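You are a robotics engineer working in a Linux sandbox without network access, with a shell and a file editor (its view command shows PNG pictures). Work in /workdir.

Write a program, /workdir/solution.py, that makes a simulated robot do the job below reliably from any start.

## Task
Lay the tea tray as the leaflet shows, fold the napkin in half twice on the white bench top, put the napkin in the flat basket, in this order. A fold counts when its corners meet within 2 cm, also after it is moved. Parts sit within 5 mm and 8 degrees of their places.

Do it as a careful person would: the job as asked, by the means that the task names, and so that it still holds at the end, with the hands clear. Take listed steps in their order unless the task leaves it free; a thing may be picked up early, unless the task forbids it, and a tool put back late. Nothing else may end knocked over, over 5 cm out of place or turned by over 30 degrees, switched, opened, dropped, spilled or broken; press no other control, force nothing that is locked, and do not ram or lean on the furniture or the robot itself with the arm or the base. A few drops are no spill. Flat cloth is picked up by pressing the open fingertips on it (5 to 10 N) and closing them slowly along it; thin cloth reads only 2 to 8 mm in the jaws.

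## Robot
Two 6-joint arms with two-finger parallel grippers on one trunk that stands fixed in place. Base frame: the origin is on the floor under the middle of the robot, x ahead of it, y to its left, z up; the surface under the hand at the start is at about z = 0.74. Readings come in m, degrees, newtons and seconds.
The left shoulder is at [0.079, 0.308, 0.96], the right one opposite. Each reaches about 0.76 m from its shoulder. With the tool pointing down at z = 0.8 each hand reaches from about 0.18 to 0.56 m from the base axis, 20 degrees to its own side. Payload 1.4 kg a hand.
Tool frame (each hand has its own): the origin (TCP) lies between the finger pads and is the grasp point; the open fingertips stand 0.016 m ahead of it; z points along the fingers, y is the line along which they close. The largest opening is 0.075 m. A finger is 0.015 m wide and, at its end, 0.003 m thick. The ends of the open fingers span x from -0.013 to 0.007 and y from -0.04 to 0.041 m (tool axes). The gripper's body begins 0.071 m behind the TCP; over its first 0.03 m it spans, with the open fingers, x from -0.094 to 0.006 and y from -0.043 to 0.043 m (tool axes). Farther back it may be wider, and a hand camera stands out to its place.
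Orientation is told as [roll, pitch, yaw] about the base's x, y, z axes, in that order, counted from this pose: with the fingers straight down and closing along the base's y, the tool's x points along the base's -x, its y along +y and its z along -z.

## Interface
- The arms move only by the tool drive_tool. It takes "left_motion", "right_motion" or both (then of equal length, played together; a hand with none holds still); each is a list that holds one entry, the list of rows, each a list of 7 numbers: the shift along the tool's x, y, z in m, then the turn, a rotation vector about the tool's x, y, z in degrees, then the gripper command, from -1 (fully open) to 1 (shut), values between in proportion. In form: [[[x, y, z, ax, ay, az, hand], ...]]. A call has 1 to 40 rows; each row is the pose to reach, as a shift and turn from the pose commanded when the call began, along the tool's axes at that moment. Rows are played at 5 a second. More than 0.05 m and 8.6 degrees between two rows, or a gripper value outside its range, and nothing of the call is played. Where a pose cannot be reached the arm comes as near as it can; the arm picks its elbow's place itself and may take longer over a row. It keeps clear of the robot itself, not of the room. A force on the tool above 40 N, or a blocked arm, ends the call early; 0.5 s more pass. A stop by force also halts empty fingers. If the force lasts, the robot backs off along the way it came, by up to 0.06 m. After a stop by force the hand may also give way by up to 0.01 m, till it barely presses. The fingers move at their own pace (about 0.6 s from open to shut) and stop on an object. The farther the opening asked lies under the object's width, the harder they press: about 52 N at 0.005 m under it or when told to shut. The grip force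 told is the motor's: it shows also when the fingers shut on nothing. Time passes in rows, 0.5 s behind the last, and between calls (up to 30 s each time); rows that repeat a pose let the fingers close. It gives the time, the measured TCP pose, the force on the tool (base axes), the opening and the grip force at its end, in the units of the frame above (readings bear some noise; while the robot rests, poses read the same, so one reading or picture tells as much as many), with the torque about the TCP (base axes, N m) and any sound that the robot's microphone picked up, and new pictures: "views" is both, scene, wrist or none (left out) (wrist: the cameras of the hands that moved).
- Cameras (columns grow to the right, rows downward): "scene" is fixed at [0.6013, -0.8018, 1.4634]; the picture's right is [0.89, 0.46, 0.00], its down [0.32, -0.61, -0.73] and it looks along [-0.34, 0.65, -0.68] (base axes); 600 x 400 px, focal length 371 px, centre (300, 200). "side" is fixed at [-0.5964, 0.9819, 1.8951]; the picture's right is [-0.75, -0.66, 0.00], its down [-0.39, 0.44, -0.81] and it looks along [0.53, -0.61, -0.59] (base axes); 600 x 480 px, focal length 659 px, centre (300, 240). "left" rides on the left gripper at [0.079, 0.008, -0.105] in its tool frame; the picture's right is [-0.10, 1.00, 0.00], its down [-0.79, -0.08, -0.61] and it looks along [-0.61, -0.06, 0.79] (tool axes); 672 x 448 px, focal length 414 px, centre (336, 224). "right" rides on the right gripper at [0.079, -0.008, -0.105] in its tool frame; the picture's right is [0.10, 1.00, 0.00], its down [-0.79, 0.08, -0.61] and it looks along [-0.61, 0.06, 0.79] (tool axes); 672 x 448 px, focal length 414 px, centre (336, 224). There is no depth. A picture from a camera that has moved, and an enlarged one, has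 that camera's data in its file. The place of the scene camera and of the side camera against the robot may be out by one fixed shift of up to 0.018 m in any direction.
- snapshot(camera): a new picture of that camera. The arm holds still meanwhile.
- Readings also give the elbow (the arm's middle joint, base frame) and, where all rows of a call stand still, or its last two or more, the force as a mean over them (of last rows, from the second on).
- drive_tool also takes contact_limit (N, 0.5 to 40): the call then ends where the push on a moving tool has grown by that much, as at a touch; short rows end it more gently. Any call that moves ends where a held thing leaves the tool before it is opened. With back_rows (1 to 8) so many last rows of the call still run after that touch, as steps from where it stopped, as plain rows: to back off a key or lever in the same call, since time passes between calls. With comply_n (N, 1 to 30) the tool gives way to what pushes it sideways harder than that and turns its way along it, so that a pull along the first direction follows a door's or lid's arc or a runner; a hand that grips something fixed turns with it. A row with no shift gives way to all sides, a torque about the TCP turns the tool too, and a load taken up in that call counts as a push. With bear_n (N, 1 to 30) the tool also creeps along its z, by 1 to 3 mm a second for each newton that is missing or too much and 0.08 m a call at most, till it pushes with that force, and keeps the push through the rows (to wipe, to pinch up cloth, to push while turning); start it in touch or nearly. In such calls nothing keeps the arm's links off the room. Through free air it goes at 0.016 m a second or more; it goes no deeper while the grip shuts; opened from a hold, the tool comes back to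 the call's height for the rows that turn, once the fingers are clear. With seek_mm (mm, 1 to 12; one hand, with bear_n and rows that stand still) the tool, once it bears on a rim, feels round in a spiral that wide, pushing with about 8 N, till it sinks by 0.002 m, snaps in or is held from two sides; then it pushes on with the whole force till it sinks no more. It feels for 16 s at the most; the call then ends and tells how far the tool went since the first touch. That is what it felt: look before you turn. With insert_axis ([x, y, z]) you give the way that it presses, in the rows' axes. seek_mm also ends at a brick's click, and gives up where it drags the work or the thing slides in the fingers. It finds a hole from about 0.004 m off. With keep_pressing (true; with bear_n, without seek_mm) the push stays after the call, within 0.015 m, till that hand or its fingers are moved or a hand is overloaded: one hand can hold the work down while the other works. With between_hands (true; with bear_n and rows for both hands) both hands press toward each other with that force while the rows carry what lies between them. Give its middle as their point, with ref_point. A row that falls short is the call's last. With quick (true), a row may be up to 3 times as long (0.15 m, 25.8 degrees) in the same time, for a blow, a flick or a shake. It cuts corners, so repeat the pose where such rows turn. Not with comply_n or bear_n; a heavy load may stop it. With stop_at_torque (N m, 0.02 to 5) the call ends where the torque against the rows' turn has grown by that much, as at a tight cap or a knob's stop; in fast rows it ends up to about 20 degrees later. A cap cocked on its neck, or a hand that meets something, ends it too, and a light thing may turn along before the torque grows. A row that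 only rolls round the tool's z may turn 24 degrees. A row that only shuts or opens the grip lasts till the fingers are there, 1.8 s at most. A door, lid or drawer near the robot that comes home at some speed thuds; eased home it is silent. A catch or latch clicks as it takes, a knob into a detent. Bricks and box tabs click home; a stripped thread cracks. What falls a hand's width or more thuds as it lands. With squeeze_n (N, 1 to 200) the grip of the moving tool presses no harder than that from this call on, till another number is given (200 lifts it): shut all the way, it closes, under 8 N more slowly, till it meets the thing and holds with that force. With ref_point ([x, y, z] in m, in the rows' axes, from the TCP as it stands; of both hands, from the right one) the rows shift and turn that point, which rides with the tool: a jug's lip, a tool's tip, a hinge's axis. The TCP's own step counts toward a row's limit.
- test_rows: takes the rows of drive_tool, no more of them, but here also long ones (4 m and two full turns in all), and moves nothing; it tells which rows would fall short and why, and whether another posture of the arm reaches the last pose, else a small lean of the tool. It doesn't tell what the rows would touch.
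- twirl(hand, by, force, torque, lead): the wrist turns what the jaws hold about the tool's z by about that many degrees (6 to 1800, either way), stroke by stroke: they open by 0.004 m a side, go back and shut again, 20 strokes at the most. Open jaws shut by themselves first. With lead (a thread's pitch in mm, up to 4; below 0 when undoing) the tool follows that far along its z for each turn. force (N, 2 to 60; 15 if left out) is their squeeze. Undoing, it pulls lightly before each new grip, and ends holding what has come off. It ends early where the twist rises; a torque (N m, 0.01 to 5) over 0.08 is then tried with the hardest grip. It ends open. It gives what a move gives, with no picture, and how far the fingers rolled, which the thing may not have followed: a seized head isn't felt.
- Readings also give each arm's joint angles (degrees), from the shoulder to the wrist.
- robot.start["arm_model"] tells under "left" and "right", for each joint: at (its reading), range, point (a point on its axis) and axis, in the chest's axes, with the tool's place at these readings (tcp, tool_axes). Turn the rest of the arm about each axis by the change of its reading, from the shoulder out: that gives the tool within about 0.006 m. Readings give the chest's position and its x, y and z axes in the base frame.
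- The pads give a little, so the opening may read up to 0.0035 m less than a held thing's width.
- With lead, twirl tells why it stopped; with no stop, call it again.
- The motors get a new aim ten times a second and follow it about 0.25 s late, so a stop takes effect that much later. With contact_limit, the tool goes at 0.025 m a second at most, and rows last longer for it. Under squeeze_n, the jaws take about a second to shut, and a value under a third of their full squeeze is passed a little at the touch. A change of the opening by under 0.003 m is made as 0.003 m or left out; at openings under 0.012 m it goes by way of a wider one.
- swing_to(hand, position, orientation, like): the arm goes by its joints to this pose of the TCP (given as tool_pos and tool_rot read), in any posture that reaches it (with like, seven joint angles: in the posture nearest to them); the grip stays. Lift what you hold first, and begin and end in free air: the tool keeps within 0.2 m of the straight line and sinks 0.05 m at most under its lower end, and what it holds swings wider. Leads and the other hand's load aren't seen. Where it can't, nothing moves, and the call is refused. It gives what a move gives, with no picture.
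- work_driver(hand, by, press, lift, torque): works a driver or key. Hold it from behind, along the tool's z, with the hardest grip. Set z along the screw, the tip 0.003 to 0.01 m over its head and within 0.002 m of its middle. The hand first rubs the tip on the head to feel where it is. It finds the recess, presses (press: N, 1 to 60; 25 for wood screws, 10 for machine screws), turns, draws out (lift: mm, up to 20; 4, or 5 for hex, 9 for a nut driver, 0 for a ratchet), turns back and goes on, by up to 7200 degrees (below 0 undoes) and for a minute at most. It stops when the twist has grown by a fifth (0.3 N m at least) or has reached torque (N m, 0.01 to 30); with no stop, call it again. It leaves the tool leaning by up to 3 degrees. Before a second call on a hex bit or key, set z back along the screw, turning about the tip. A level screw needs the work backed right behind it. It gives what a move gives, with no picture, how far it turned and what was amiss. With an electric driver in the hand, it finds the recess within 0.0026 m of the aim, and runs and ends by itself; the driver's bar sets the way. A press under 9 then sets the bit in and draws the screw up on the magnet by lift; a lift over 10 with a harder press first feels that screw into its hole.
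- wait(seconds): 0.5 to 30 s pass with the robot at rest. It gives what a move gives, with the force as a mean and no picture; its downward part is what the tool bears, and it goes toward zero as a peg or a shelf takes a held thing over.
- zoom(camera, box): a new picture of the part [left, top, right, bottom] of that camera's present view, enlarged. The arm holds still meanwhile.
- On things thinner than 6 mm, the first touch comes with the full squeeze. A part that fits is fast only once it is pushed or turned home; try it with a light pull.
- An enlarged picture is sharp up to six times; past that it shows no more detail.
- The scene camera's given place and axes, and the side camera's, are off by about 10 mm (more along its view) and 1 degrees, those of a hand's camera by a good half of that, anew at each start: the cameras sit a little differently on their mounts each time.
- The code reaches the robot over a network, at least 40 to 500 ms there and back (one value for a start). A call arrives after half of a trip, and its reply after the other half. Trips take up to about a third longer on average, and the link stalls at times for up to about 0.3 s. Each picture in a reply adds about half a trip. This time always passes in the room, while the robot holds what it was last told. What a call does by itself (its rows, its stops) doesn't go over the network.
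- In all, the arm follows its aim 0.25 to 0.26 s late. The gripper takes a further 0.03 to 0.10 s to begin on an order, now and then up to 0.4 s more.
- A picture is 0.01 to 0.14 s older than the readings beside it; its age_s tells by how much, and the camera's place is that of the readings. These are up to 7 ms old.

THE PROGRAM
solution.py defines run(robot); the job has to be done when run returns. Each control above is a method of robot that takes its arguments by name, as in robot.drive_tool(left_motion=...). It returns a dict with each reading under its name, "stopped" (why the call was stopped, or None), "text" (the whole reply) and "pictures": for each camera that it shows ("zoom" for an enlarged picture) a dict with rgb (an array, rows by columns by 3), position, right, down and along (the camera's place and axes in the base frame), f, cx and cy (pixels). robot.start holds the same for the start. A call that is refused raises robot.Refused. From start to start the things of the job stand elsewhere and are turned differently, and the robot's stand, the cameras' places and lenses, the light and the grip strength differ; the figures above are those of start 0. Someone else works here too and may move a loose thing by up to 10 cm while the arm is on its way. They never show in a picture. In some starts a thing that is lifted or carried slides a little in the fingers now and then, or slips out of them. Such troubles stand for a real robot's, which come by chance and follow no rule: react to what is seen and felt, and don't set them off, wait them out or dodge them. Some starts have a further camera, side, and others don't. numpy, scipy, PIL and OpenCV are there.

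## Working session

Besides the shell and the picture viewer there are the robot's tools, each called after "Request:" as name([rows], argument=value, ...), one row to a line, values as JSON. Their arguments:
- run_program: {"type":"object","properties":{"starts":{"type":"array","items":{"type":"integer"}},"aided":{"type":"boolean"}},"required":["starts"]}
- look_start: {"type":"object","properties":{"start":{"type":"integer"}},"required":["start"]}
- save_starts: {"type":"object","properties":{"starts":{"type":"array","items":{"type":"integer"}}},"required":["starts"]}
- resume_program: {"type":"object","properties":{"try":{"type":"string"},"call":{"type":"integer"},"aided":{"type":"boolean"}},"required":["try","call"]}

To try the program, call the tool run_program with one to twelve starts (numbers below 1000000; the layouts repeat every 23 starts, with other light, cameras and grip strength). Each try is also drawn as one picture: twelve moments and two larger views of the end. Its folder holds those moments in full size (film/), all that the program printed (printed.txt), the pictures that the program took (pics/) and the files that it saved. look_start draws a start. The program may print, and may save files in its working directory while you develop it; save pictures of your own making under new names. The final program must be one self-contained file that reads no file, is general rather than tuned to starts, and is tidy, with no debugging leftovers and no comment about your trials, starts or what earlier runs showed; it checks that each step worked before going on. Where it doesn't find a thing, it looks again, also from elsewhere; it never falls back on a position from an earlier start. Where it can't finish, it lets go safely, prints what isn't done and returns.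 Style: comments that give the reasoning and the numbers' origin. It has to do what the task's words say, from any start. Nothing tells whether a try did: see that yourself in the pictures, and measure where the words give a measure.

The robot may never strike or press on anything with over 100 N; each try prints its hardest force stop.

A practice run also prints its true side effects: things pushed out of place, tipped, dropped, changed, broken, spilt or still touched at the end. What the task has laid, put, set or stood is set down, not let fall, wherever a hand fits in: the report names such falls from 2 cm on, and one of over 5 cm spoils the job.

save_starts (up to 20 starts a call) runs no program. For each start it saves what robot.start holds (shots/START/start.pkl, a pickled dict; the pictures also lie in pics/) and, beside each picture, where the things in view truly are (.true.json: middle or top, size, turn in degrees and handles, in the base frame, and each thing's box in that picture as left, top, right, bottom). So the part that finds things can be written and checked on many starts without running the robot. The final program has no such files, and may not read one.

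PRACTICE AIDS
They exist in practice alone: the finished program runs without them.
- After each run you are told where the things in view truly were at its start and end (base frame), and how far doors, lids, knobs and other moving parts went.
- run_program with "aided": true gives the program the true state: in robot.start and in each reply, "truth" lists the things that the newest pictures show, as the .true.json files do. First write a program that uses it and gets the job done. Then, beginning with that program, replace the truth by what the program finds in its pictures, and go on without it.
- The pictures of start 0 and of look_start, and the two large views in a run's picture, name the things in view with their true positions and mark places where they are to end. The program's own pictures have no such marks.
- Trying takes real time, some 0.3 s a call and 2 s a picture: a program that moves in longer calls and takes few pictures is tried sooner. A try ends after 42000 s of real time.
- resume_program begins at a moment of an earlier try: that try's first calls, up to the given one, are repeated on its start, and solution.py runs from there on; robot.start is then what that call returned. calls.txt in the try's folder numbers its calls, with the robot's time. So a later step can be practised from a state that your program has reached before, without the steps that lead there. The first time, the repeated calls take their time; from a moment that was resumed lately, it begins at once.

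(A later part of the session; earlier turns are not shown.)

```bash
cd /workdir && cat src/70_tray.py
```

```text
# ---------------------------------------------------------------- laying the tray

# Where a part belongs: on a ring of the tray, or at `offset` from the foot of its `host`, the teapot.
# `turned` parts must also face the way the tray does. It waits `hover` above that and is let go at `drop`.
Seat = namedtuple('Seat', 'ring turned host offset hover drop', defaults=(0, False, None, 0, 0.028, 0.0))
TEAPOT_SEAT = Seat(0, turned=True)
Hold = namedtuple('Hold', 'cost axes')
Hop = namedtuple('Hop', 'cost arm pick_axes spot put_axes')

YAWS = rad(np.arange(0, 360, 15))
TILTS = (0, 8, 16, 24, 32, 40, 46, 52, 58, 64)
# Seen at a slant, an error in height shows as one in place; so a part is seated by a steep hand.
STEEP_TILTS = TILTS[:4]
HOVER = 0.065
CARRY_STEP = 0.022
# How far a part may sit off in the fingers (ahead, sideways, up): the jaws centre it, but it can swing between them.
IN_HAND = np.array([0.004, 0.001, 0.004, 0.02, 0.06, 0.05])


def seat_pose(room, part, seat):
    """The part as it is to stand in the end."""
    place = seat.host.place + seat.offset if seat.host else room.tray.ring(seat.ring)
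    return Part(part.kind, place, room.tray.axes if seat.turned else about_z(part.yaw))


def grip_place(part, axes):
    return part.at(part.kind.grip.height * UP) - part.kind.grip.ahead * axes[:, 2]


def open_for(part, margin=0.012):
    return min(FULL_GAP, part.kind.grip.width + 2 * margin)


def holds(room, arm, part, pose, tilts, gap, near=(), rise=0.0):
    """The ways in which an arm can hold a part at a pose and `rise` above it, by tilt and yaw in the part's frame."""
    kept = room.parts
    room.parts = room.others(part) + [pose]
    clearance = room.gauge(arm, [pose, *near], alone=True)
    room.parts = kept
    found = {}
    for tilt, (index, yaw) in product(tilts, enumerate(YAWS)):
        axes = hand_axes(pose.yaw + yaw, rad(tilt))
        place = grip_place(pose, axes)
        there = arm.solve(place, axes)
        before = None if there is None else arm.solve(place - HOVER * axes[:, 2], axes, there)
        if before is None or rise and arm.solve(place + rise * UP, axes, there) is None:
            continue
        space = min(clearance(q, gap) for q in (there, (there + before) / 2, before))
        if space > 0.003:
            slack = min(np.minimum(q - arm.low, arm.high - q).min() for q in (there, before))
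            found[tilt, index] = Hold(tilt / 30 + 150 * max(0, 0.016 - space) + 8 * max(0, 0.25 - slack)
                                      + 2 * max(0, EASY_ELBOW - arm.elbow(there)) + 0.15 * abs(there[5]), axes)
    return found


def best_hop(room, arm, part, picks, spot, tilts, turned, near=()):
    """The best way to take the part to a spot with one of these holds, or None."""
    puts = holds(room, arm, part, spot, sorted({tilt for tilt, _ in picks} & set(tilts)), open_for(part, 0.005), near, 0.05)
    hops = [Hop(pick.cost + put.cost + 0.1 * abs(turn_of(put.axes @ pick.axes.T)[2]), arm, pick.axes, spot, put.axes)
            for (tilt, yaw), pick in picks.items() for (put_tilt, put_yaw), put in puts.items()
            if tilt == put_tilt and (yaw == put_yaw or not turned)]
    return min(hops, key=lambda hop: hop.cost, default=None)


def free_spots(room, part, arm):
    """Places on the bench where a part can wait for the left hand, the handiest first."""
    spots = np.insert(grid_over([0.29, -0.16], [0.54, 0.6], 0.03).reshape(-1, 2), 2, BENCH, axis=1)
    space = np.min([np.linalg.norm((spots - other.place)[:, :2], axis=1) - other.kind.shape.radius
                    for other in room.others(part)]
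                   + [(abs(thing.local(spots)[:, :2]) - half).max(axis=1)
                      for thing, half in ((room.tray, TRAY_HALF), (room.basket, BASKET_HALF))], axis=0) - part.kind.shape.radius
    carry = np.linalg.norm(spots - part.place, axis=1)
    reach = np.array([[one.bearing(spot)[1] for one in (room.body.left, arm)] for spot in spots])
    cost = carry + 6 * np.maximum(reach - [0.42, 0.52], 0).sum(axis=1) + 10 * np.maximum(0.08 - space, 0)
    return [spots[i] for i in np.argsort(cost) if space[i] > 0.03 and carry[i] > 0.05]


def plan_hop(room, part, seat):
    """The next move of a part (None if there is none), and whether it ends in the seat or only on the way there."""
    if off_tray(room, part.place):
        part.place = at_height(part.place, BENCH)
    # At the low knob of the lid, a greater tilt than 46 degrees brings the hand's camera down to the bench.
    tilts = [tilt for tilt in TILTS if tilt <= 46 or part.kind is not LID]
    picks = {arm: holds(room, arm, part, part, tilts, open_for(part), hosts(room, seat)) for arm in room.body.arms}
    goal = seat_pose(room, part, seat)
    hops = [best_hop(room, arm, part, picks[arm], goal, STEEP_TILTS, seat.turned, hosts(room, seat)) for arm in picks]
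    hops = [hop for hop in hops if hop]
    if hops and min(hop.cost for hop in hops) < 4.5:
        return min(hops, key=lambda hop: hop.cost), True
    for arm in sorted(picks, key=lambda arm: min((hold.cost for hold in picks[arm].values()), default=np.inf)):
        for place in free_spots(room, part, arm)[:24:4] if picks[arm] else ():
            hop = best_hop(room, arm, part, picks[arm], Part(part.kind, place, about_z(part.yaw)), TILTS, False)
            if hop:
                return hop, False
    return (hops[0], True) if hops else (None, False)


def hosts(room, seat):
    """The parts that something in this seat rests on."""
    return [part for part in room.parts if seat.host and part.kind in (TEAPOT, STRAINER)
            and apart(part.place, seat.host.place) < 0.01]


def glide(room, arm, place, axes, step=0.015, **options):
    """Move the hand in a straight line."""
    track = straight(arm, arm.goal, place, axes)
    if track is None:
        raise Trouble(f'the {arm.side} arm does not reach that far')
    room.follow(arm, track, step, **options)


def set_jaws(room, arm, gap, **options):
    room.body.play({arm: [arm.goal] * 2}, {arm: gap}, **options)


def as_seen(room, part):
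    """What shows of a part, and the parts that may hide it: on the teapot just its top, which nothing hides."""
    if part.place[2] < TRAY_FLOOR + 0.015:
        return part, room.others(part)
    return Part(FLANGE if part.kind is STRAINER else part.kind, part.place, part.axes), []


def look_at(room, view, part, shift, height):
    """Correct a standing part's place by a fresh picture; False if it is not about there."""
    shown, others = as_seen(room, part)
    seen = shown.fitted(view, standing(part.kind, shift, height), others, reach=shift)
    if seen.score < 0.7:
        found = search_parts(part.kind, view, part.place - 0.045, part.place + 0.045, part.place[2], others)
        seen = max(found + [seen], key=lambda one: one.score)
    trace('look', part.kind.name, round(seen.score, 2), ((seen.place - part.place) * 1e3).round(1))
    # Seen from low down, the lid's dome mirrors the bench, and half of its outline is lost.
    if seen.score < (0.3 if part.kind is LID else 0.5):
        return False
    if part.kind is TIN:
        seen.axes = part.axes
        room.label_known &= apart(seen.place, part.place) < 0.012
        room.note_label(seen, view, others)
    part.become(seen)
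    return True


def find_again(room, part):
    """Look for a part: where it should be, then round that place, then all over the bench and the tray."""
    room.unknown = 0.08
    try:
        near = looks_at(room, part.middle, (0, 45, -45), 5, 0.3)
        views = list(islice(near, 1))
        if views and look_at(room, views[0], part, 0.012, 0.004):
            return
        room.label_known &= part.kind is not TIN
        levels = (*WORK_AREA, BENCH), (room.tray.place - 0.16, room.tray.place + 0.16, TRAY_FLOOR)
        for looks in (None, OVERVIEW[:4], OVERVIEW[4:]):
            views += looks_everywhere(room, looks) if looks else near
            found = [one for level in levels for one in agreed_parts(part.kind, views, *level, room.others(part))]
            if found and max(one.score for one in found) > 0.55:
                part.become(max(found, key=lambda one: one.score))
                return
    finally:
        room.unknown = 0.0
    raise Trouble(f'the {part.kind.name} is not to be seen')


def find_label(room, tin):
    """Look at the tin from its sides till an edge of the label is seen."""
    if not room.label_known:
        for view in looks_at(room, tin.middle, (60, -60, 0, 100, -100), 20, 0.24):
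            seek_label(room, tin, view)
            if room.label_known:
                break


def pick_up(room, part, hop):
    """Take a part and lift it a little; False if it turns out to stand elsewhere."""
    arm, axes, gap, planned = hop.arm, hop.pick_axes, open_for(part), part.place
    room.park(room.body.other(arm))
    hover = arm.solve(grip_place(part, axes) - HOVER * axes[:, 2], axes)
    if hover is None or not room.go(arm, hover, gap, [part]):
        raise Trouble(f'no clear way to the {part.kind.name}')
    if not look_at(room, room.body.look(arm), part, 0.012, 0.004):
        raise Trouble(f'the {part.kind.name} is not where it was')
    if apart(part.place, planned) > 0.025:
        return False
    glide(room, arm, grip_place(part, axes) - 0.035 * axes[:, 2], axes)
    room.body.settle([arm], 0.0015, 2)
    planned = part.place
    if not look_at(room, room.body.look(arm), part, 0.006, 0.003) or apart(part.place, planned) > 0.01:
        raise Trouble(f'the {part.kind.name} is not where it was')
    glide(room, arm, grip_place(part, axes), axes, 0.006)
    room.body.settle([arm], 0.001, 3)
    set_jaws(room, arm, 0.0, squeeze_n=part.kind.grip.squeeze)
    place, axes = arm.pose()
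    trace('grip', part.kind.name, arm.gap, ((place - grip_place(part, axes)) * 1e3).round(1))
    # The jaws have drawn the part to their middle.
    part.place = part.place + axes[:, 1] * (axes[:, 1] @ (place - grip_place(part, axes)))
    arm.load, arm.held = part, ((part.place - place) @ axes, axes.T @ part.axes)
    arm.way_back = hop._replace(spot=copy(part), put_axes=hop.pick_axes)
    check_grip(arm)
    room.follow(arm, lifted(arm, arm.goal, place[2] + Seat().hover), 0.012)
    # Unless the command makes up for it, the load drags the hand down by as much as half of that height.
    room.body.settle([arm], 0.003, 3)
    return True


def check_grip(arm):
    """The pads give by up to 3.5 mm, so the opening reads that much under the width."""
    if not -0.007 < arm.gap - arm.load.kind.grip.width < 0.003:
        raise Trouble(f'the {arm.load.kind.name} is not in the fingers')


def carried(arm, q=None):
    place, axes = arm.pose(q)
    return Part(arm.load.kind, place + axes @ arm.held[0], axes @ arm.held[1])


def look_at_load(room, arm):
    """Measure how the part sits in the fingers, as it may have slid or swung; gives the picture."""
    check_grip(arm)
    view, expected, (place, axes) = room.body.look(arm), carried(arm), arm.pose()
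    leeway = IN_HAND * [1, 1, 1, 1, 1, 1 if expected.kind is TEAPOT else 0.02]
    frame = about_z(heading(axes[:, 1]) - np.pi / 2)

    def fitted(swing, slide):
        swung = turn(rad(swing) * frame[:, 1])
        guess = Part(expected.kind, place + swung @ (expected.place + slide * UP - place), swung @ expected.axes)
        return guess.fitted(view, leeway, reach=0.005, frame=frame)
    # From above, a leaning part looks much like an upright one; so another guess must fit clearly better.
    seen = fitted(0, 0)
    for poor, swings, slides in ((0.7, [0], (-0.008, 0.008, -0.016)), (0.48, (25, -25, 50, -50), (0, -0.012))):
        if seen.score < poor:
            other = max((fitted(*guess) for guess in product(swings, slides)), key=lambda one: one.score)
            seen = other if other.score > seen.score + 0.15 else seen
    trace('load', round(seen.score, 2), ((seen.place - expected.place) * 1e3).round(1),
          np.degrees(turn_of(seen.axes @ expected.axes.T)).round(1))
    if seen.score > 0.45:
        if seen.kind is TIN:
            room.note_label(seen, view)
        place, axes = arm.pose(view.q)
        arm.held = (seen.place - place) @ axes, axes.T @ seen.axes
    arm.load.become(carried(arm))
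    return view


def hand_for(arm, place, axes, yaw=None):
    """The tool pose, near these axes, that has the held part upright at a place (and facing `yaw`)."""
    axes = arm.upright(axes)
    if yaw is not None:
        axes = about_z(wrapped(yaw - heading(axes @ arm.held[1][:, 0]))) @ axes
    return place - axes @ arm.held[0], axes


def check_swing(arm, axes):
    """The room round a planned hold allows the hand to make up for about 12 degrees."""
    if np.linalg.norm(turn_of(arm.upright(axes) @ axes.T)) > rad(12):
        raise Trouble(f'the {arm.load.kind.name} has swung in the fingers')


def seat_in(room, view, part, seat):
    """Where this picture shows the seat, which takes the arm's remaining error out; None if it does not tell."""
    if seat.host:
        covers = [Part(FLANGE, other.place) for other in hosts(room, seat) if other.kind is STRAINER and other is not part]
        seen = seat.host.fitted(view, standing(TEAPOT, 0.005, 0.0015), [part, *covers], reach=0.005)
        trace('host', round(seen.score, 2), ((seen.place - seat.host.place) * 1e3).round(1))
        return seen.place + seat.offset if seen.score > 0.3 else None
    for shown in (view.without(room.parts, 1), view):
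        with suppress(Trouble):
            seen = room.tray.sight(shown, np.array([0.005, 0.005, 0.0015, 0.005, 0.005, 0.008])).seen
            place = view.place + view.axes @ seen.axes.T @ (room.tray.local(room.tray.ring(seat.ring)) - seen.place)
            trace('ring', ((place - room.tray.ring(seat.ring)) * 1e3).round(1), '' if shown is not view else 'bare')
            return place
    trace('ring unseen')
    return None


def put_down(room, part, hop, seat, wary=False):
    """Carry the held part low over the bench to a spot, or to its seat, and set it down there.

    If `wary`, it gives up on a seat that does not show within the arm's own error, 7 mm, of where it should be.
    """
    arm, place, axes = hop.arm, hop.spot.place, hop.put_axes
    yaw = hop.spot.yaw if seat and seat.turned else None
    hover, drop = (seat.hover, seat.drop) if seat else (Seat().hover, 0.0)
    look_at_load(room, arm)
    check_swing(arm, axes)
    goal = arm.solve(*hand_for(arm, place + hover * UP, axes, yaw))
    track = None if goal is None else room.route(arm, goal, arm.gap)
    if not track:
        raise Trouble(f'no clear way for the {part.kind.name}')
    room.follow(arm, track, CARRY_STEP)
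    # Over a seat the hand looks, comes nearer, and looks again.
    for height in (hover - 0.007 if seat.host else 0.010,) * 2 if seat else (0.010,):
        view = look_at_load(room, arm)
        check_swing(arm, axes)
        seen = seat and seat_in(room, view, part, seat)
        place = place if seen is None else seen
        glide(room, arm, *hand_for(arm, place + height * UP, axes, yaw))
        room.body.settle([arm], 0.0008, 3)
    if seat and (wary or seat.host) and place is hop.spot.place or wary and apart(place, hop.spot.place) > 0.007:
        raise Trouble(f'the place of the {part.kind.name} is not where it was')
    trace('before', ((carried(arm).place - place) * 1e3).round(1))
    # The joints' friction leads the hand astray on the way down, so it is set right once more just short of the end.
    glide(room, arm, *hand_for(arm, place + (drop + 0.004) * UP, axes, yaw), 0.005)
    room.body.settle([arm], 0.0008, 2)
    glide(room, arm, *hand_for(arm, place + drop * UP, axes, yaw), 0.004)
    trace('down', ((carried(arm).place - place) * 1e3).round(1), arm.force)
    release(room, arm, hop.spot.place[2])


def release(room, arm, level):
    """Open the fingers a little and draw them off the part, which then stands on that level."""
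    part, (place, axes) = arm.load, arm.pose(arm.goal)
    part.become(Part(part.kind, at_height(carried(arm).place, level), about_z(carried(arm).yaw)))
    set_jaws(room, arm, open_for(part, 0.005))
    arm.load = None
    glide(room, arm, place - HOVER * axes[:, 2], axes)


def sits_right(room, part, seat, views, share):
    """Whether the first of these pictures that shows part and seat has it within a share of the task's tolerance."""
    for view in views:
        goal = seat_in(room, view, part, seat)
        if goal is not None:
            break
    else:
        raise Trouble(f'the place of the {part.kind.name} is not to be seen')
    shown, others = as_seen(room, part)
    lean = 0.04 if seat.host else 1e-3
    seen = Part(shown.kind, goal, part.axes).fitted(
        view, np.array([0.005, 0.005, 0.001, lean, lean, 0.1 if part.kind is TEAPOT else 1e-3]), others, reach=0.005)
    if seen.score < 0.4:
        trace('CHECK', part.kind.name, round(seen.score, 2))
        raise Trouble(f'the {part.kind.name} is not in its place')
    part.become(Part(part.kind, seat_pose(room, part, seat).place + seen.place - goal, about_z(seen.yaw)))
    if part.kind is TIN:
        room.label_known = False
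        seek_label(room, part, view)
        find_label(room, part)
    off, lean = apart(seen.place, goal), np.degrees(np.arccos(min(1.0, seen.axes[2, 2])))
    askew = abs(np.degrees(wrapped(part.yaw - room.tray.yaw))) * seat.turned
    trace('CHECK', part.kind.name, round(seen.score, 2), ((seen.place - goal) * 1e3).round(1), round(lean, 1), round(askew, 1))
    # The task allows 5 mm and 8 degrees. The teapot's neck centres what lies level in it.
    return max(off / 0.005, lean / 8, askew / 8) < (0.9 if seat.host else share)


def way_down(room, arm):
    """A hop that stands the load upright, however it now sits in the fingers: where it came from, or else on a free spot."""
    back, clearance = arm.way_back, room.gauge(arm, alone=True)
    for place, yaw in product([back.spot.place] + free_spots(room, arm.load, arm)[:24:4], sorted(wrapped(YAWS), key=abs)):
        tool_place, axes = hand_for(arm, place, about_z(yaw) @ back.put_axes)
        postures = [arm.solve(tool_place + by, axes) for by in (0, Seat().hover * UP, -HOVER * axes[:, 2])]
        if all(q is not None for q in postures) and clearance(postures[0], open_for(arm.load, 0.005)) > 0.002:
            return back._replace(spot=Part(arm.load.kind, place), put_axes=axes)
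    raise Trouble(f'there is no place to stand the {arm.load.kind.name} on')


def put_back(room, arm):
    """Stand a held part somewhere safe or, failing that, set it down where it is."""
    try:
        check_grip(arm)
        put_down(room, arm.load, way_down(room, arm), None)
    except Trouble:
        if arm.load:
            foot, (place, axes) = carried(arm).place, arm.pose()
            level = TRAY_FLOOR if (abs(room.tray.local(foot)[:2]) < TRAY_HALF).all() else BENCH
            with suppress(Trouble):
                if arm.gap > 0.5 * arm.load.kind.grip.width:
                    glide(room, arm, place - (foot[2] - level) * UP, axes, 0.005, contact_limit=18)
            release(room, arm, level)


def back_off(room):
    """After trouble: set down what is still held, and draw both hands up."""
    for arm in room.body.arms:
        room.body.renew_aim(arm)
        if arm.load:
            put_back(room, arm)
        room.follow(arm, lifted(arm, arm.goal, BENCH + 0.13), 0.02)


def draw_near(room, part):
    """Hook the shut fingers over the lid's knob and draw it toward the robot.

    With its camera to one side the hand can lean farther, and so reach farther, than it can for a grip.
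    """
    arm = min(room.body.arms, key=lambda arm: arm.bearing(part.place)[1])
    way, clearance = arm.bearing(part.place)[0], room.gauge(arm, [part], alone=True, touching=True)
    # With the fingertips here, the lower finger's back rests on the knob's far edge, 10 mm from its end.
    hook = 0.017 * flat(way) + 0.025 * UP
    for lean, spin in product((58, 62, 66, 70), (90, -90)) if part.kind is LID else ():
        pinch = Pinch(arm, part.place + hook, way, rad(lean), 0.0, rad(spin))
        q = pinch.posture()
        if q is not None and arm.elbow(q) > TIGHT_ELBOW and clearance(q, 0.0) > 0.002:
            break
    else:
        raise Trouble(f'no hand can get hold of the {part.kind.name}')
    room.park(room.body.other(arm))
    hover(room, pinch.backed(0.06), 0.04)
    room.body.settle([arm], 0.002, 2)
    if not look_at(room, room.body.look(arm), part, 0.012, 0.004):
        raise Trouble('the lid is not where it was')
    pinch = pinch._replace(tips=part.place + hook)
    change_jaws(room, [pinch.backed(0.04).shifted(0.012 * UP)], 0.0)
    move(room, [raised([pinch], 0.012)], 0.008)
    room.body.settle([arm], 0.0015, 3)
    move(room, [[pinch]], 0.004)
    move(room, [[pinch]], rows=5, pushes={arm: np.linspace(0.5, 2.5, 5)})
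    trace('hook', lean, (arm.tips() - pinch.tips) * 1e3, arm.force, np.degrees(arm.q[2]))
    move(room, [[pinch.shifted(-0.06 * flat(way))]], 0.005, pushes={arm: 2.5})
    trace('drawn', (arm.tips() - arm.pinch.tips) * 1e3, arm.force)
    move(room, [[arm.pinch]], rows=5, pushes={arm: np.linspace(2, 0, 5)})
    move(room, [raised([arm.pinch], 0.03)], 0.008)
    part.place = part.place - 0.055 * flat(way)


def check_teapot(room, seat):
    """See that the teapot, which is to take a part, is still in its own seat, or bring it back with what it holds."""
    inside = [part for part in hosts(room, seat) if part is not seat.host]
    room.parts = [part for part in room.parts if part not in inside]
    try:
        find_again(room, seat.host)
        if apart(seat.host.place, room.tray.ring(TEAPOT_SEAT.ring)) > 0.008:
            bring(room, seat.host, TEAPOT_SEAT)
    finally:
        for part in inside:
            part.place = at_height(seat.host.place, part.place[2])
        room.parts += inside


def bring(room, part, seat):
    """Move a part to its seat, hop by hop, till a picture shows it sitting right."""
    seatings, troubles, lost, views = 0, 0, False, []
    for _ in range(14):
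        try:
            if lost:
                back_off(room)
                was_moved(room, room.tray)
                find_again(room, part)
                if seat.host and part.place[2] < TRAY_RIM:
                    check_teapot(room, seat)
            lost = False
            if views or np.linalg.norm(part.place - seat_pose(room, part, seat).place) < 0.012:
                seatings += 1
                views = chain(views, looks_at(room, part.middle, (0, 50, -50), 0, 0.24))
                if sits_right(room, part, seat, views, min(0.55 + 0.12 * seatings, 0.9)):
                    return
            if part.kind is TIN:
                find_label(room, part)
            hop, final = plan_hop(room, part, seat)
            if not hop:
                draw_near(room, part)
                lost = True
                continue
            trace('HOP', part.kind.name, hop.arm.side, final, round(hop.cost, 1), hop.spot.place.round(3),
                  [(int(np.degrees(heading(a[:, 1]))) - 90, int(np.degrees(np.arccos(-a[2, 2])) + .5)) for a in (hop.pick_axes, hop.put_axes)])
            views = []
            if pick_up(room, part, hop):
                # The seat may have been moved, unless the tray has just been looked at after trouble.
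                put_down(room, part, hop, seat if final else None, final and not troubles)
                views = [room.body.look(hop.arm)] if final else []
        except Trouble as trouble:
            print(f'Trying again: {trouble}.')
            troubles, lost, views = troubles + 1, True, []
            if troubles > 5:
                break
    raise Trouble(f'the {part.kind.name} could not be put in its place')


def lay_tray(room):
    """The leaflet's steps: teapot, strainer, lid, tin, and the three cups."""
    teapot, tin, *cups, lid, strainer = room.parts
    bring(room, teapot, TEAPOT_SEAT)
    # The flange (35 mm up) rests on the neck (66 mm); the fingertips reach 8 mm below it.
    bring(room, strainer, Seat(host=teapot, offset=0.031 * UP, hover=0.046, drop=0.009))
    # The lid's rim (6 mm up) rests on the flange's top (36.5 mm).
    bring(room, lid, Seat(host=teapot, offset=strainer.place - teapot.place + 0.0305 * UP, hover=0.02))
    bring(room, tin, Seat(1, turned=True))
    # From the left to the right, so that no cup has to be carried over another.
    cups.sort(key=lambda cup: -cup.place[1])
    for cup, ring in zip(cups, sorted((2, 3, 4), key=lambda ring: -room.tray.ring(ring)[1])):
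        bring(room, cup, Seat(ring))
```

```bash
cd /workdir && cat src/20_arm.py src/25_body.py; grep -n "TRAY_HALF\|BASKET_HALF\|TRAY_RIM\|BASKET_RIM" src/[1-4]*.py | head; cat dry.py
```

```text
# ---------------------------------------------------------------- the arms

JOINTS = [0, 1, 3, 4, 5, 6]  # the third of the seven readings is not a joint
FULL_GAP = 0.075
FINGERTIP = 0.016  # ahead of the TCP
# Nominal place and rotation vector of each hand camera in its tool frame.
MOUNTS = {'left': ([0.0792, 0.0079, -0.1054], [-0.4969, -0.5473, 1.6017]),
          'right': ([0.0794, -0.0078, -0.1045], [-0.5336, -0.4839, 1.4153])}
# How far each joint trails its command when it slides (friction over stiffness).
FRICTION = rad([0.24, 0.65, 0.55, 0.42, 0.40, 0.40])
# The joints' stiffness in N m per radian, from how far the arm gives under a known push.
STIFFNESS = np.array([80.0, 80.0, 80.0, 10.0, 10.0, 10.0])
# How far each joint gives beyond its reading, per metre of lever to the hand's weight.
GIVE = np.array([0.0, 0.02, 0.0, 0.18, 0.2, 0.0])
# The elbow is straight at 14 degrees. Near that the arm can no longer correct its reach, and
# the joints' friction reads as a force large enough to stop it; so it stays well bent if it can.
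STRAIGHT_ELBOW, LEAST_ELBOW, EASY_ELBOW = rad([14, 27, 44])


class Arm:
    """Kinematics, calibration and state of one arm.

    Joint angles are always the motors' readings. Poses are true ones: the
    wrist sits some degrees off its readings and the whole arm a few
    centimetres off its place, which `offset` and `shift` make good.
    """

    def __init__(self, start, side):
        model, chest = start['arm_model'][side], np.array(start['chest position'])
        self.side, self.sign = side, 1 if side == 'left' else -1
        self.model_at = rad(model['at'])[JOINTS]
        self.low, self.high = rad(model['range'])[JOINTS].T + rad([[2.5], [-2.5]])
        self.low[2] = LEAST_ELBOW
        self.points = np.array(model['point'])[JOINTS] + chest
        self.axes = unit(np.array(model['axis'])[JOINTS])
        self.twists = np.zeros((6, 4, 4))
        self.twists[:, :3] = np.dstack([cross(np.eye(3), self.axes[:, None]), cross(self.points, self.axes)])
        self.tcp = np.array(model['tcp']) + chest
        self.tool_axes = squared_up(np.array(model['tool_axes']).T)
        self.offset, self.shift = np.zeros(6), np.zeros(3)
        self.mount, self.mount_axes = np.array(MOUNTS[side][0]), turn(MOUNTS[side][1])
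        self.q = self.model_at.copy()
        self.read(start)
        self.jaws = self.gap            # the opening last asked for
        self.goal = self.q.copy()       # where the joints were last meant to go
        self.drag = np.zeros(6)         # the command's lead over that, against friction
        self.sag = np.zeros(6)          # and against load, learnt from the readings
        self.aim = self.chain(self.q)[:2]
        self.load = self.held = None    # the part in the fingers, and its pose in the tool frame
        self.way_back = None          # the move that would return it
        self.pinch = None               # where it was last sent while at the napkin
        self.white = np.full(3, 150, np.float32)  # the bench as this hand's camera last saw it

    def chain(self, q):
        """Tool place and axes, and each joint's point and axis, of the ideal arm."""
        angles = (q - self.model_at)[:, None, None]
        steps = np.eye(4) + np.sin(angles) * self.twists + (1 - np.cos(angles)) * (self.twists @ self.twists)
        frames = np.array(list(accumulate(steps, np.dot)))
        axes, places = frames[:, :3, :3], frames[:, :3, 3]
        return (axes[5] @ self.tcp + places[5], axes[5] @ self.tool_axes,
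                (axes @ self.points[:, :, None])[:, :, 0] + places, (axes @ self.axes[:, :, None])[:, :, 0])

    def unchain(self, place, axes, seed, low, high):
        """Joint angles of the ideal arm for a pose, and how far they miss it."""
        q, miss = np.clip(seed, low, high), np.inf
        for _ in range(40):
            p, r, points, directions = self.chain(q)
            error = np.concatenate([place - p, 0.2 * turn_of(axes @ r.T)])
            before, miss = miss, np.linalg.norm(error)
            if miss < 3e-5 or abs(before - miss) < 2e-3 * miss:
                break
            jacobian = np.concatenate([cross(directions, p - points).T, 0.2 * directions.T])
            step = np.linalg.solve(jacobian.T @ jacobian + 1e-5 * np.eye(6), jacobian.T @ error)
            q = np.clip(q + step * min(1.0, 0.5 / (abs(step).max() + 1e-9)), low, high)
        return q, miss

    def joints_read_at(self, place, axes):
        """Joint readings behind a pose reading, which is finer than they are."""
        return self.unchain(place, axes, self.q, self.low - 0.08, self.high + 0.08)[0]

    def read(self, reply):
        self.q = rad(reply[self.side + '_joint angles'])[JOINTS]
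        axes = Rotation.from_euler('xyz', reply[self.side + '_tool_rot'], degrees=True).as_matrix()
        self.q = self.joints_read_at(np.array(reply[self.side + '_tool_pos']), axes @ FINGERS_DOWN)
        self.gap = reply[self.side + '_finger_gap']
        self.force = np.array(reply[self.side + '_force'])

    def give(self, q):
        place, axes, points, directions = self.chain(q)
        lever = place - 0.1 * axes[:, 2] - points
        return GIVE * (directions[:, 1] * lever[:, 0] - directions[:, 0] * lever[:, 1])

    def true_chain(self, q):
        place, axes, points, _ = self.chain(q + self.offset + self.give(q + self.offset))
        return place + self.shift, axes, points + self.shift

    def pose(self, q=None):
        return self.true_chain(self.q if q is None else q)[:2]

    def bearing(self, place):
        """Compass direction and distance of a place from the shoulder's upright axis."""
        way = place - self.shift - self.points[0]
        return heading(way), np.hypot(way[0], way[1])

    def elbow(self, q):
        """The elbow's bend: as it reads or, if that is less, as the stretch to the wrist's true place has it."""
        shoulder, elbow, wrist = self.chain(q + self.offset)[2][1:4]
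        stretch, upper, fore = np.linalg.norm([wrist + self.shift - shoulder, elbow - shoulder, wrist - elbow], axis=1)
        return min(q[2], STRAIGHT_ELBOW + 2 * np.arccos(min(1.0, stretch / (upper + fore))))

    def solve(self, place, axes, seed=None):
        """Joint readings that put the tool truly at this pose, or None."""
        if seed is None:
            azimuth = self.bearing(place)[0]
            twist = wrapped(heading(axes[:, 1]) - np.pi / 2 - azimuth)
            seed = np.array([-self.sign * azimuth, 0.6, 1.4, 0.9, np.pi / 2, self.sign * twist])
        q, miss = self.unchain(place - self.shift, axes, seed + self.offset,
                               self.low + self.offset, self.high + self.offset)
        if miss > 3e-4:
            return None
        q = q - self.offset - self.give(q - self.give(q))
        return q if self.elbow(q) > LEAST_ELBOW else None

    def upright(self, axes):
        """The tool axes nearest to these that hold the load upright."""
        top = axes @ self.held[1][:, 2]
        return turn(cross(top, UP) / np.sinc(np.arccos(min(1.0, top[2])) / np.pi)) @ axes

    def tips(self):
        place, axes = self.pose()
        return place + FINGERTIP * axes[:, 2]

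    def lead_per_newton(self, q):
        """The command's lead that presses the fingertips straight down.

        A command that merely lies below the bench would also tip the hand, for the joints give unequally.
        """
        place, axes, points, directions = self.chain(q + self.offset)
        return -cross(directions, place + FINGERTIP * axes[:, 2] - points)[:, 2] / STIFFNESS

    def rows(self, track, gaps, pushes):
        """drive_tool rows for a track of joint angles, led ahead by friction, sag and the push."""
        place, axes = self.aim
        rows = []
        for q, gap, push in zip(track, gaps, pushes):
            self.drag = np.clip(self.drag + 6 * (q - self.goal), -FRICTION, FRICTION)
            self.goal = q
            lead = self.drag + self.sag + push * self.lead_per_newton(q)
            self.aim = self.chain(np.clip(q + lead, self.low - 0.035, self.high + 0.035))[:2]
            rows.append([*(axes.T @ (self.aim[0] - place)), *np.degrees(turn_of(axes.T @ self.aim[1])),
                         np.clip(1 - 2 * gap / FULL_GAP, -1, 1)])
        self.jaws = gaps[-1]
        return [[[float(value) for value in row] for row in rows]]

    def learn_miss(self):
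        """Lead the next command by what the last one missed; a joint that must turn back crosses its friction."""
        miss = self.goal - self.q
        back = (miss * self.drag < 0) & (abs(miss) > rad(0.12))
        self.drag[back] = 0.5 * FRICTION[back] * np.sign(miss[back])
        self.sag = np.clip(self.sag + 0.9 * miss, -rad(4), rad(4))


class Body:
    """Moves the arms and takes their pictures."""

    def __init__(self, robot):
        self.robot = robot
        self.left, self.right = self.arms = Arm(robot.start, 'left'), Arm(robot.start, 'right')

    def other(self, arm):
        return self.right if arm is self.left else self.left

    def take(self, reply):
        for arm in self.arms:
            arm.read(reply)
        return reply

    def play(self, tracks, gaps=None, pushes=None, cloth=False, **options):
        """Play joint tracks ({arm: rows}) of equal length; gaps and pushes give each arm's opening and downward push.

        Limp cloth can set off the robot's slip stop while it is still held, so with `cloth` the move goes on after that.
        It also goes on where the robot, to spare its trunk, stays up to 12 mm short of a row.
        """
        count, first = len(next(iter(tracks.values()))), 0
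        plans = {arm: (track, np.broadcast_to((gaps or {}).get(arm, arm.jaws), count),
                       np.broadcast_to((pushes or {}).get(arm, 0.0), count)) for arm, track in tracks.items()}
        while first < count:
            motions = {arm.side + '_motion': arm.rows(*(column[first:first + 40] for column in plan))
                       for arm, plan in plans.items()}
            try:
                reply = self.take(self.robot.drive_tool(**motions, **options))
            except self.robot.Refused as refusal:
                reply = {'stopped': f'refused: {refusal}', 'text': ''}
            slip = cloth and re.search(r'row (\d+).*left the tool', reply['stopped'] or '')
            short = re.findall(r'(left|right) hand out of reach[^(]*?(\d+) \(.*?short by ([\d.]+) m', reply['text'])
            for side, last_row, _ in short:
                arm = getattr(self, side)
                if int(last_row) == min(40, count - first):
                    arm.aim = arm.chain(arm.q + arm.drag + arm.sag)[:2]
            first += int(slip[1]) if slip else 40
            if slip:
                for arm in tracks:
                    arm.goal, arm.aim = arm.q.copy(), arm.chain(arm.q)[:2]
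                first = min(first, count - 1)
            elif reply['stopped'] or reply['text'].count('out of reach') > sum(float(by) <= 0.012 for _, _, by in short):
                trace('STOP', reply['stopped'], short)
                for arm in tracks:
                    self.lose_aim(arm)
                return False
        return True

    @staticmethod
    def lose_aim(arm):
        """After a stop the robot's command lies about where the arm is."""
        arm.goal, arm.drag, arm.sag = arm.q.copy(), np.zeros(6), np.zeros(6)
        arm.aim = arm.chain(arm.q)[:2]

    def renew_aim(self, arm):
        """In free air, command the present pose outright, so that the command is known again."""
        place, axes = arm.chain(arm.q)[:2]
        angles = Rotation.from_matrix(axes @ FINGERS_DOWN).as_euler('xyz', degrees=True)
        self.lose_aim(arm)
        try:
            self.take(self.robot.swing_to(hand=arm.side, position=place.tolist(), orientation=angles.tolist(),
                                          like=np.insert(np.degrees(arm.q), 2, 0.0).tolist()))
        except self.robot.Refused:
            pass

    def settle(self, arms, within=0.001, tries=4):
        """Nudge the command till the readings are at the goal."""
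        for _ in range(tries):
            off = [arm for arm in arms if np.linalg.norm(arm.pose()[0] - arm.pose(arm.goal)[0]) > within]
            if not off:
                break
            for arm in off:
                arm.learn_miss()
            self.play({arm: [arm.goal] for arm in off})

    def look(self, arm):
        picture = self.robot.snapshot(camera=arm.side)['pictures'][arm.side]
        return View(picture, arm)


def filled(corners, step):
    """Joint postures with more put between them, so that no joint turns by over `step` at once."""
    return [corners[0]] + [q for a, b in zip(corners, corners[1:])
                           for q in np.linspace(a, b, 2 + int(abs(b - a).max() / step))[1:]]


def paced(arm, corners, step, sweep=rad(6.5)):
    """Rows through joint postures, at most `step` metres and `sweep` apart, easing in and out."""
    fine = np.array(filled(corners, 0.1))
    poses = [arm.pose(q) for q in fine]
    lengths = [max(np.linalg.norm(b[0] - a[0]) / step, np.linalg.norm(turn_of(b[1] @ a[1].T)) / sweep, 1e-6)
               for a, b in zip(poses, poses[1:])]
    along = np.r_[0, np.cumsum(lengths)]
    count = int(np.ceil(along[-1] + 1))
    speeds = np.minimum(1, 0.5 * np.minimum(np.arange(1, count + 1), np.arange(count, 0, -1)))
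    marks = np.cumsum(speeds) / speeds.sum() * along[-1]
    return np.array([np.interp(marks, along, column) for column in fine.T]).T


def straight(arm, start, place, axes, spacing=0.015):
    """Postures along a straight line from posture `start` to a pose, or None."""
    p, r = arm.pose(start)
    swing = turn_of(axes @ r.T)
    count = int(max(np.linalg.norm(place - p) / spacing, np.linalg.norm(swing) / 0.12)) + 1
    track = [start]
    for t in np.arange(1, count + 1) / count:
        track.append(arm.solve(p + t * (place - p), turn(t * swing) @ r, track[-1]))
        if track[-1] is None:
            return None
    return track


src/35_calibrate.py:15:TRAY_FLOOR, TRAY_RIM = BENCH + 0.008, BENCH + 0.016
src/35_calibrate.py:16:TRAY_HALF = np.array([0.12, 0.10])
src/35_calibrate.py:17:BASKET_HALF, BASKET_FLOOR, BASKET_RIM = 0.0955, BENCH + 0.004, BENCH + 0.028
src/35_calibrate.py:145:                    (0.35 * dark - 0.8 * gold, (miss > 0.010) & (abs(local) < TRAY_HALF - 0.006).all(axis=-1)))
src/35_calibrate.py:191:            out = abs(local).max(axis=-1) - BASKET_HALF
src/35_calibrate.py:204:        points = outward * BASKET_HALF + way * np.tile(np.linspace(-0.08, 0.08, 30), 4)[:, None]
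src/35_calibrate.py:205:        points[:, 2] = BASKET_RIM - BENCH - 0.004 * (outward @ seen.place > BASKET_HALF)
# dry run with an ideal napkin: dry.py 100,101 [v]
exec(open('t44.py').read().split("S={}")[0]); S={}
def trace(*a):
    if verbose or a[0] in("SHEET","GAVE UP","no plan","tilt","cost","EMPTY","travel") or 'Traceback' in str(a[0]): print(*[np.round(x,2) if isinstance(x,(float,np.ndarray)) else x for x in a],end=' | ')
def rect(sheet,us,vs):
    c=G['Cloth'].__new__(G['Cloth']); t=np.linspace(0,1,300)[:,None]; P=[sheet.at(u,v) for u,v in((us[0],vs[0]),(us[1],vs[0]),(us[1],vs[1]),(us[0],vs[1]))]
    c.outline=np.vstack([a+t*(b-a) for a,b in zip(P,P[1:]+P[:1])]); c.middle=c.outline.mean(0); c.way=sheet.way; c.size=np.array([np.ptp(us),np.ptp(vs)])/1e3; c.sure=np.ones(len(c.outline),bool); return c
def find(room,level):
    next(G['looks_at'](room,room.napkin.origin,[0],0,.38)); room.cloth=find0(room); room.napkin=room.cloth.squared(room.napkin.way)
def find0(room):
    if 'packet' in S: return rect(S['packet'],(0,152),(0,148))
    if 'strip' in S: return rect(S['strip'],(0,304),(0,148))
    C=G['nap'](G['LOG'][0]); return rect(G['Sheet'](C.mean(0),heading(C[3]-C[0])),(-152,152),(-152,152))
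def probe(label,sheet,value=None,idx=None):
    if label=='laid': S['strip']=sheet
    if label=='low': S['packet']=sheet.moved(0,-10)
    return value
G.update(Body=FB,nap=lambda r,l='',f=G['nap']:(f(r) if 'packet' not in S else np.tile(G['basket_sheet'](G['ROOM'][0]).at(60,65),(4,1))),check_unmoved=lambda *a:np.zeros(3),picture=lambda *a:None,probe=probe,find_napkin=find,raised_corner=lambda room,views,near,out:near+np.random.randn(3)*.004,flat_corner=lambda room,view,near,out:(at_height(near+np.random.randn(3)*.008,BENCH),True),
  save_room=lambda r,room: print(' rows',room.body.n,'apart',round(room.body.worst,3),'%.0fs'%(time.time()-t0)))
KEEP={k:list(G[k]) for k in('SECOND_LAY','FOLD_BACK')}
G['Room'].peer0=G['Room'].peer; G['Room'].peer=lambda s,a,spot,y,t,d: (s.peer0(a,spot,y,t,d) if d>.3 else print('peer',bool(s.peer0(a,spot,y,t,d)),end=' '))
for n in (sys.argv[1].split(',')):
    class R: start=dict(load(int(n)%23),truth=truth(int(n)%23)); Refused=Exception; wait=lambda **k:dict(R.start,pictures={})
    for k in KEEP: G[k][:]=KEEP[k]
    G['trace']=trace; S.clear(); G['os'].getcwd=lambda:'start'+n; print(n,end=' '); t0=time.time(); G['run'](R); sys.stdout.flush()
```

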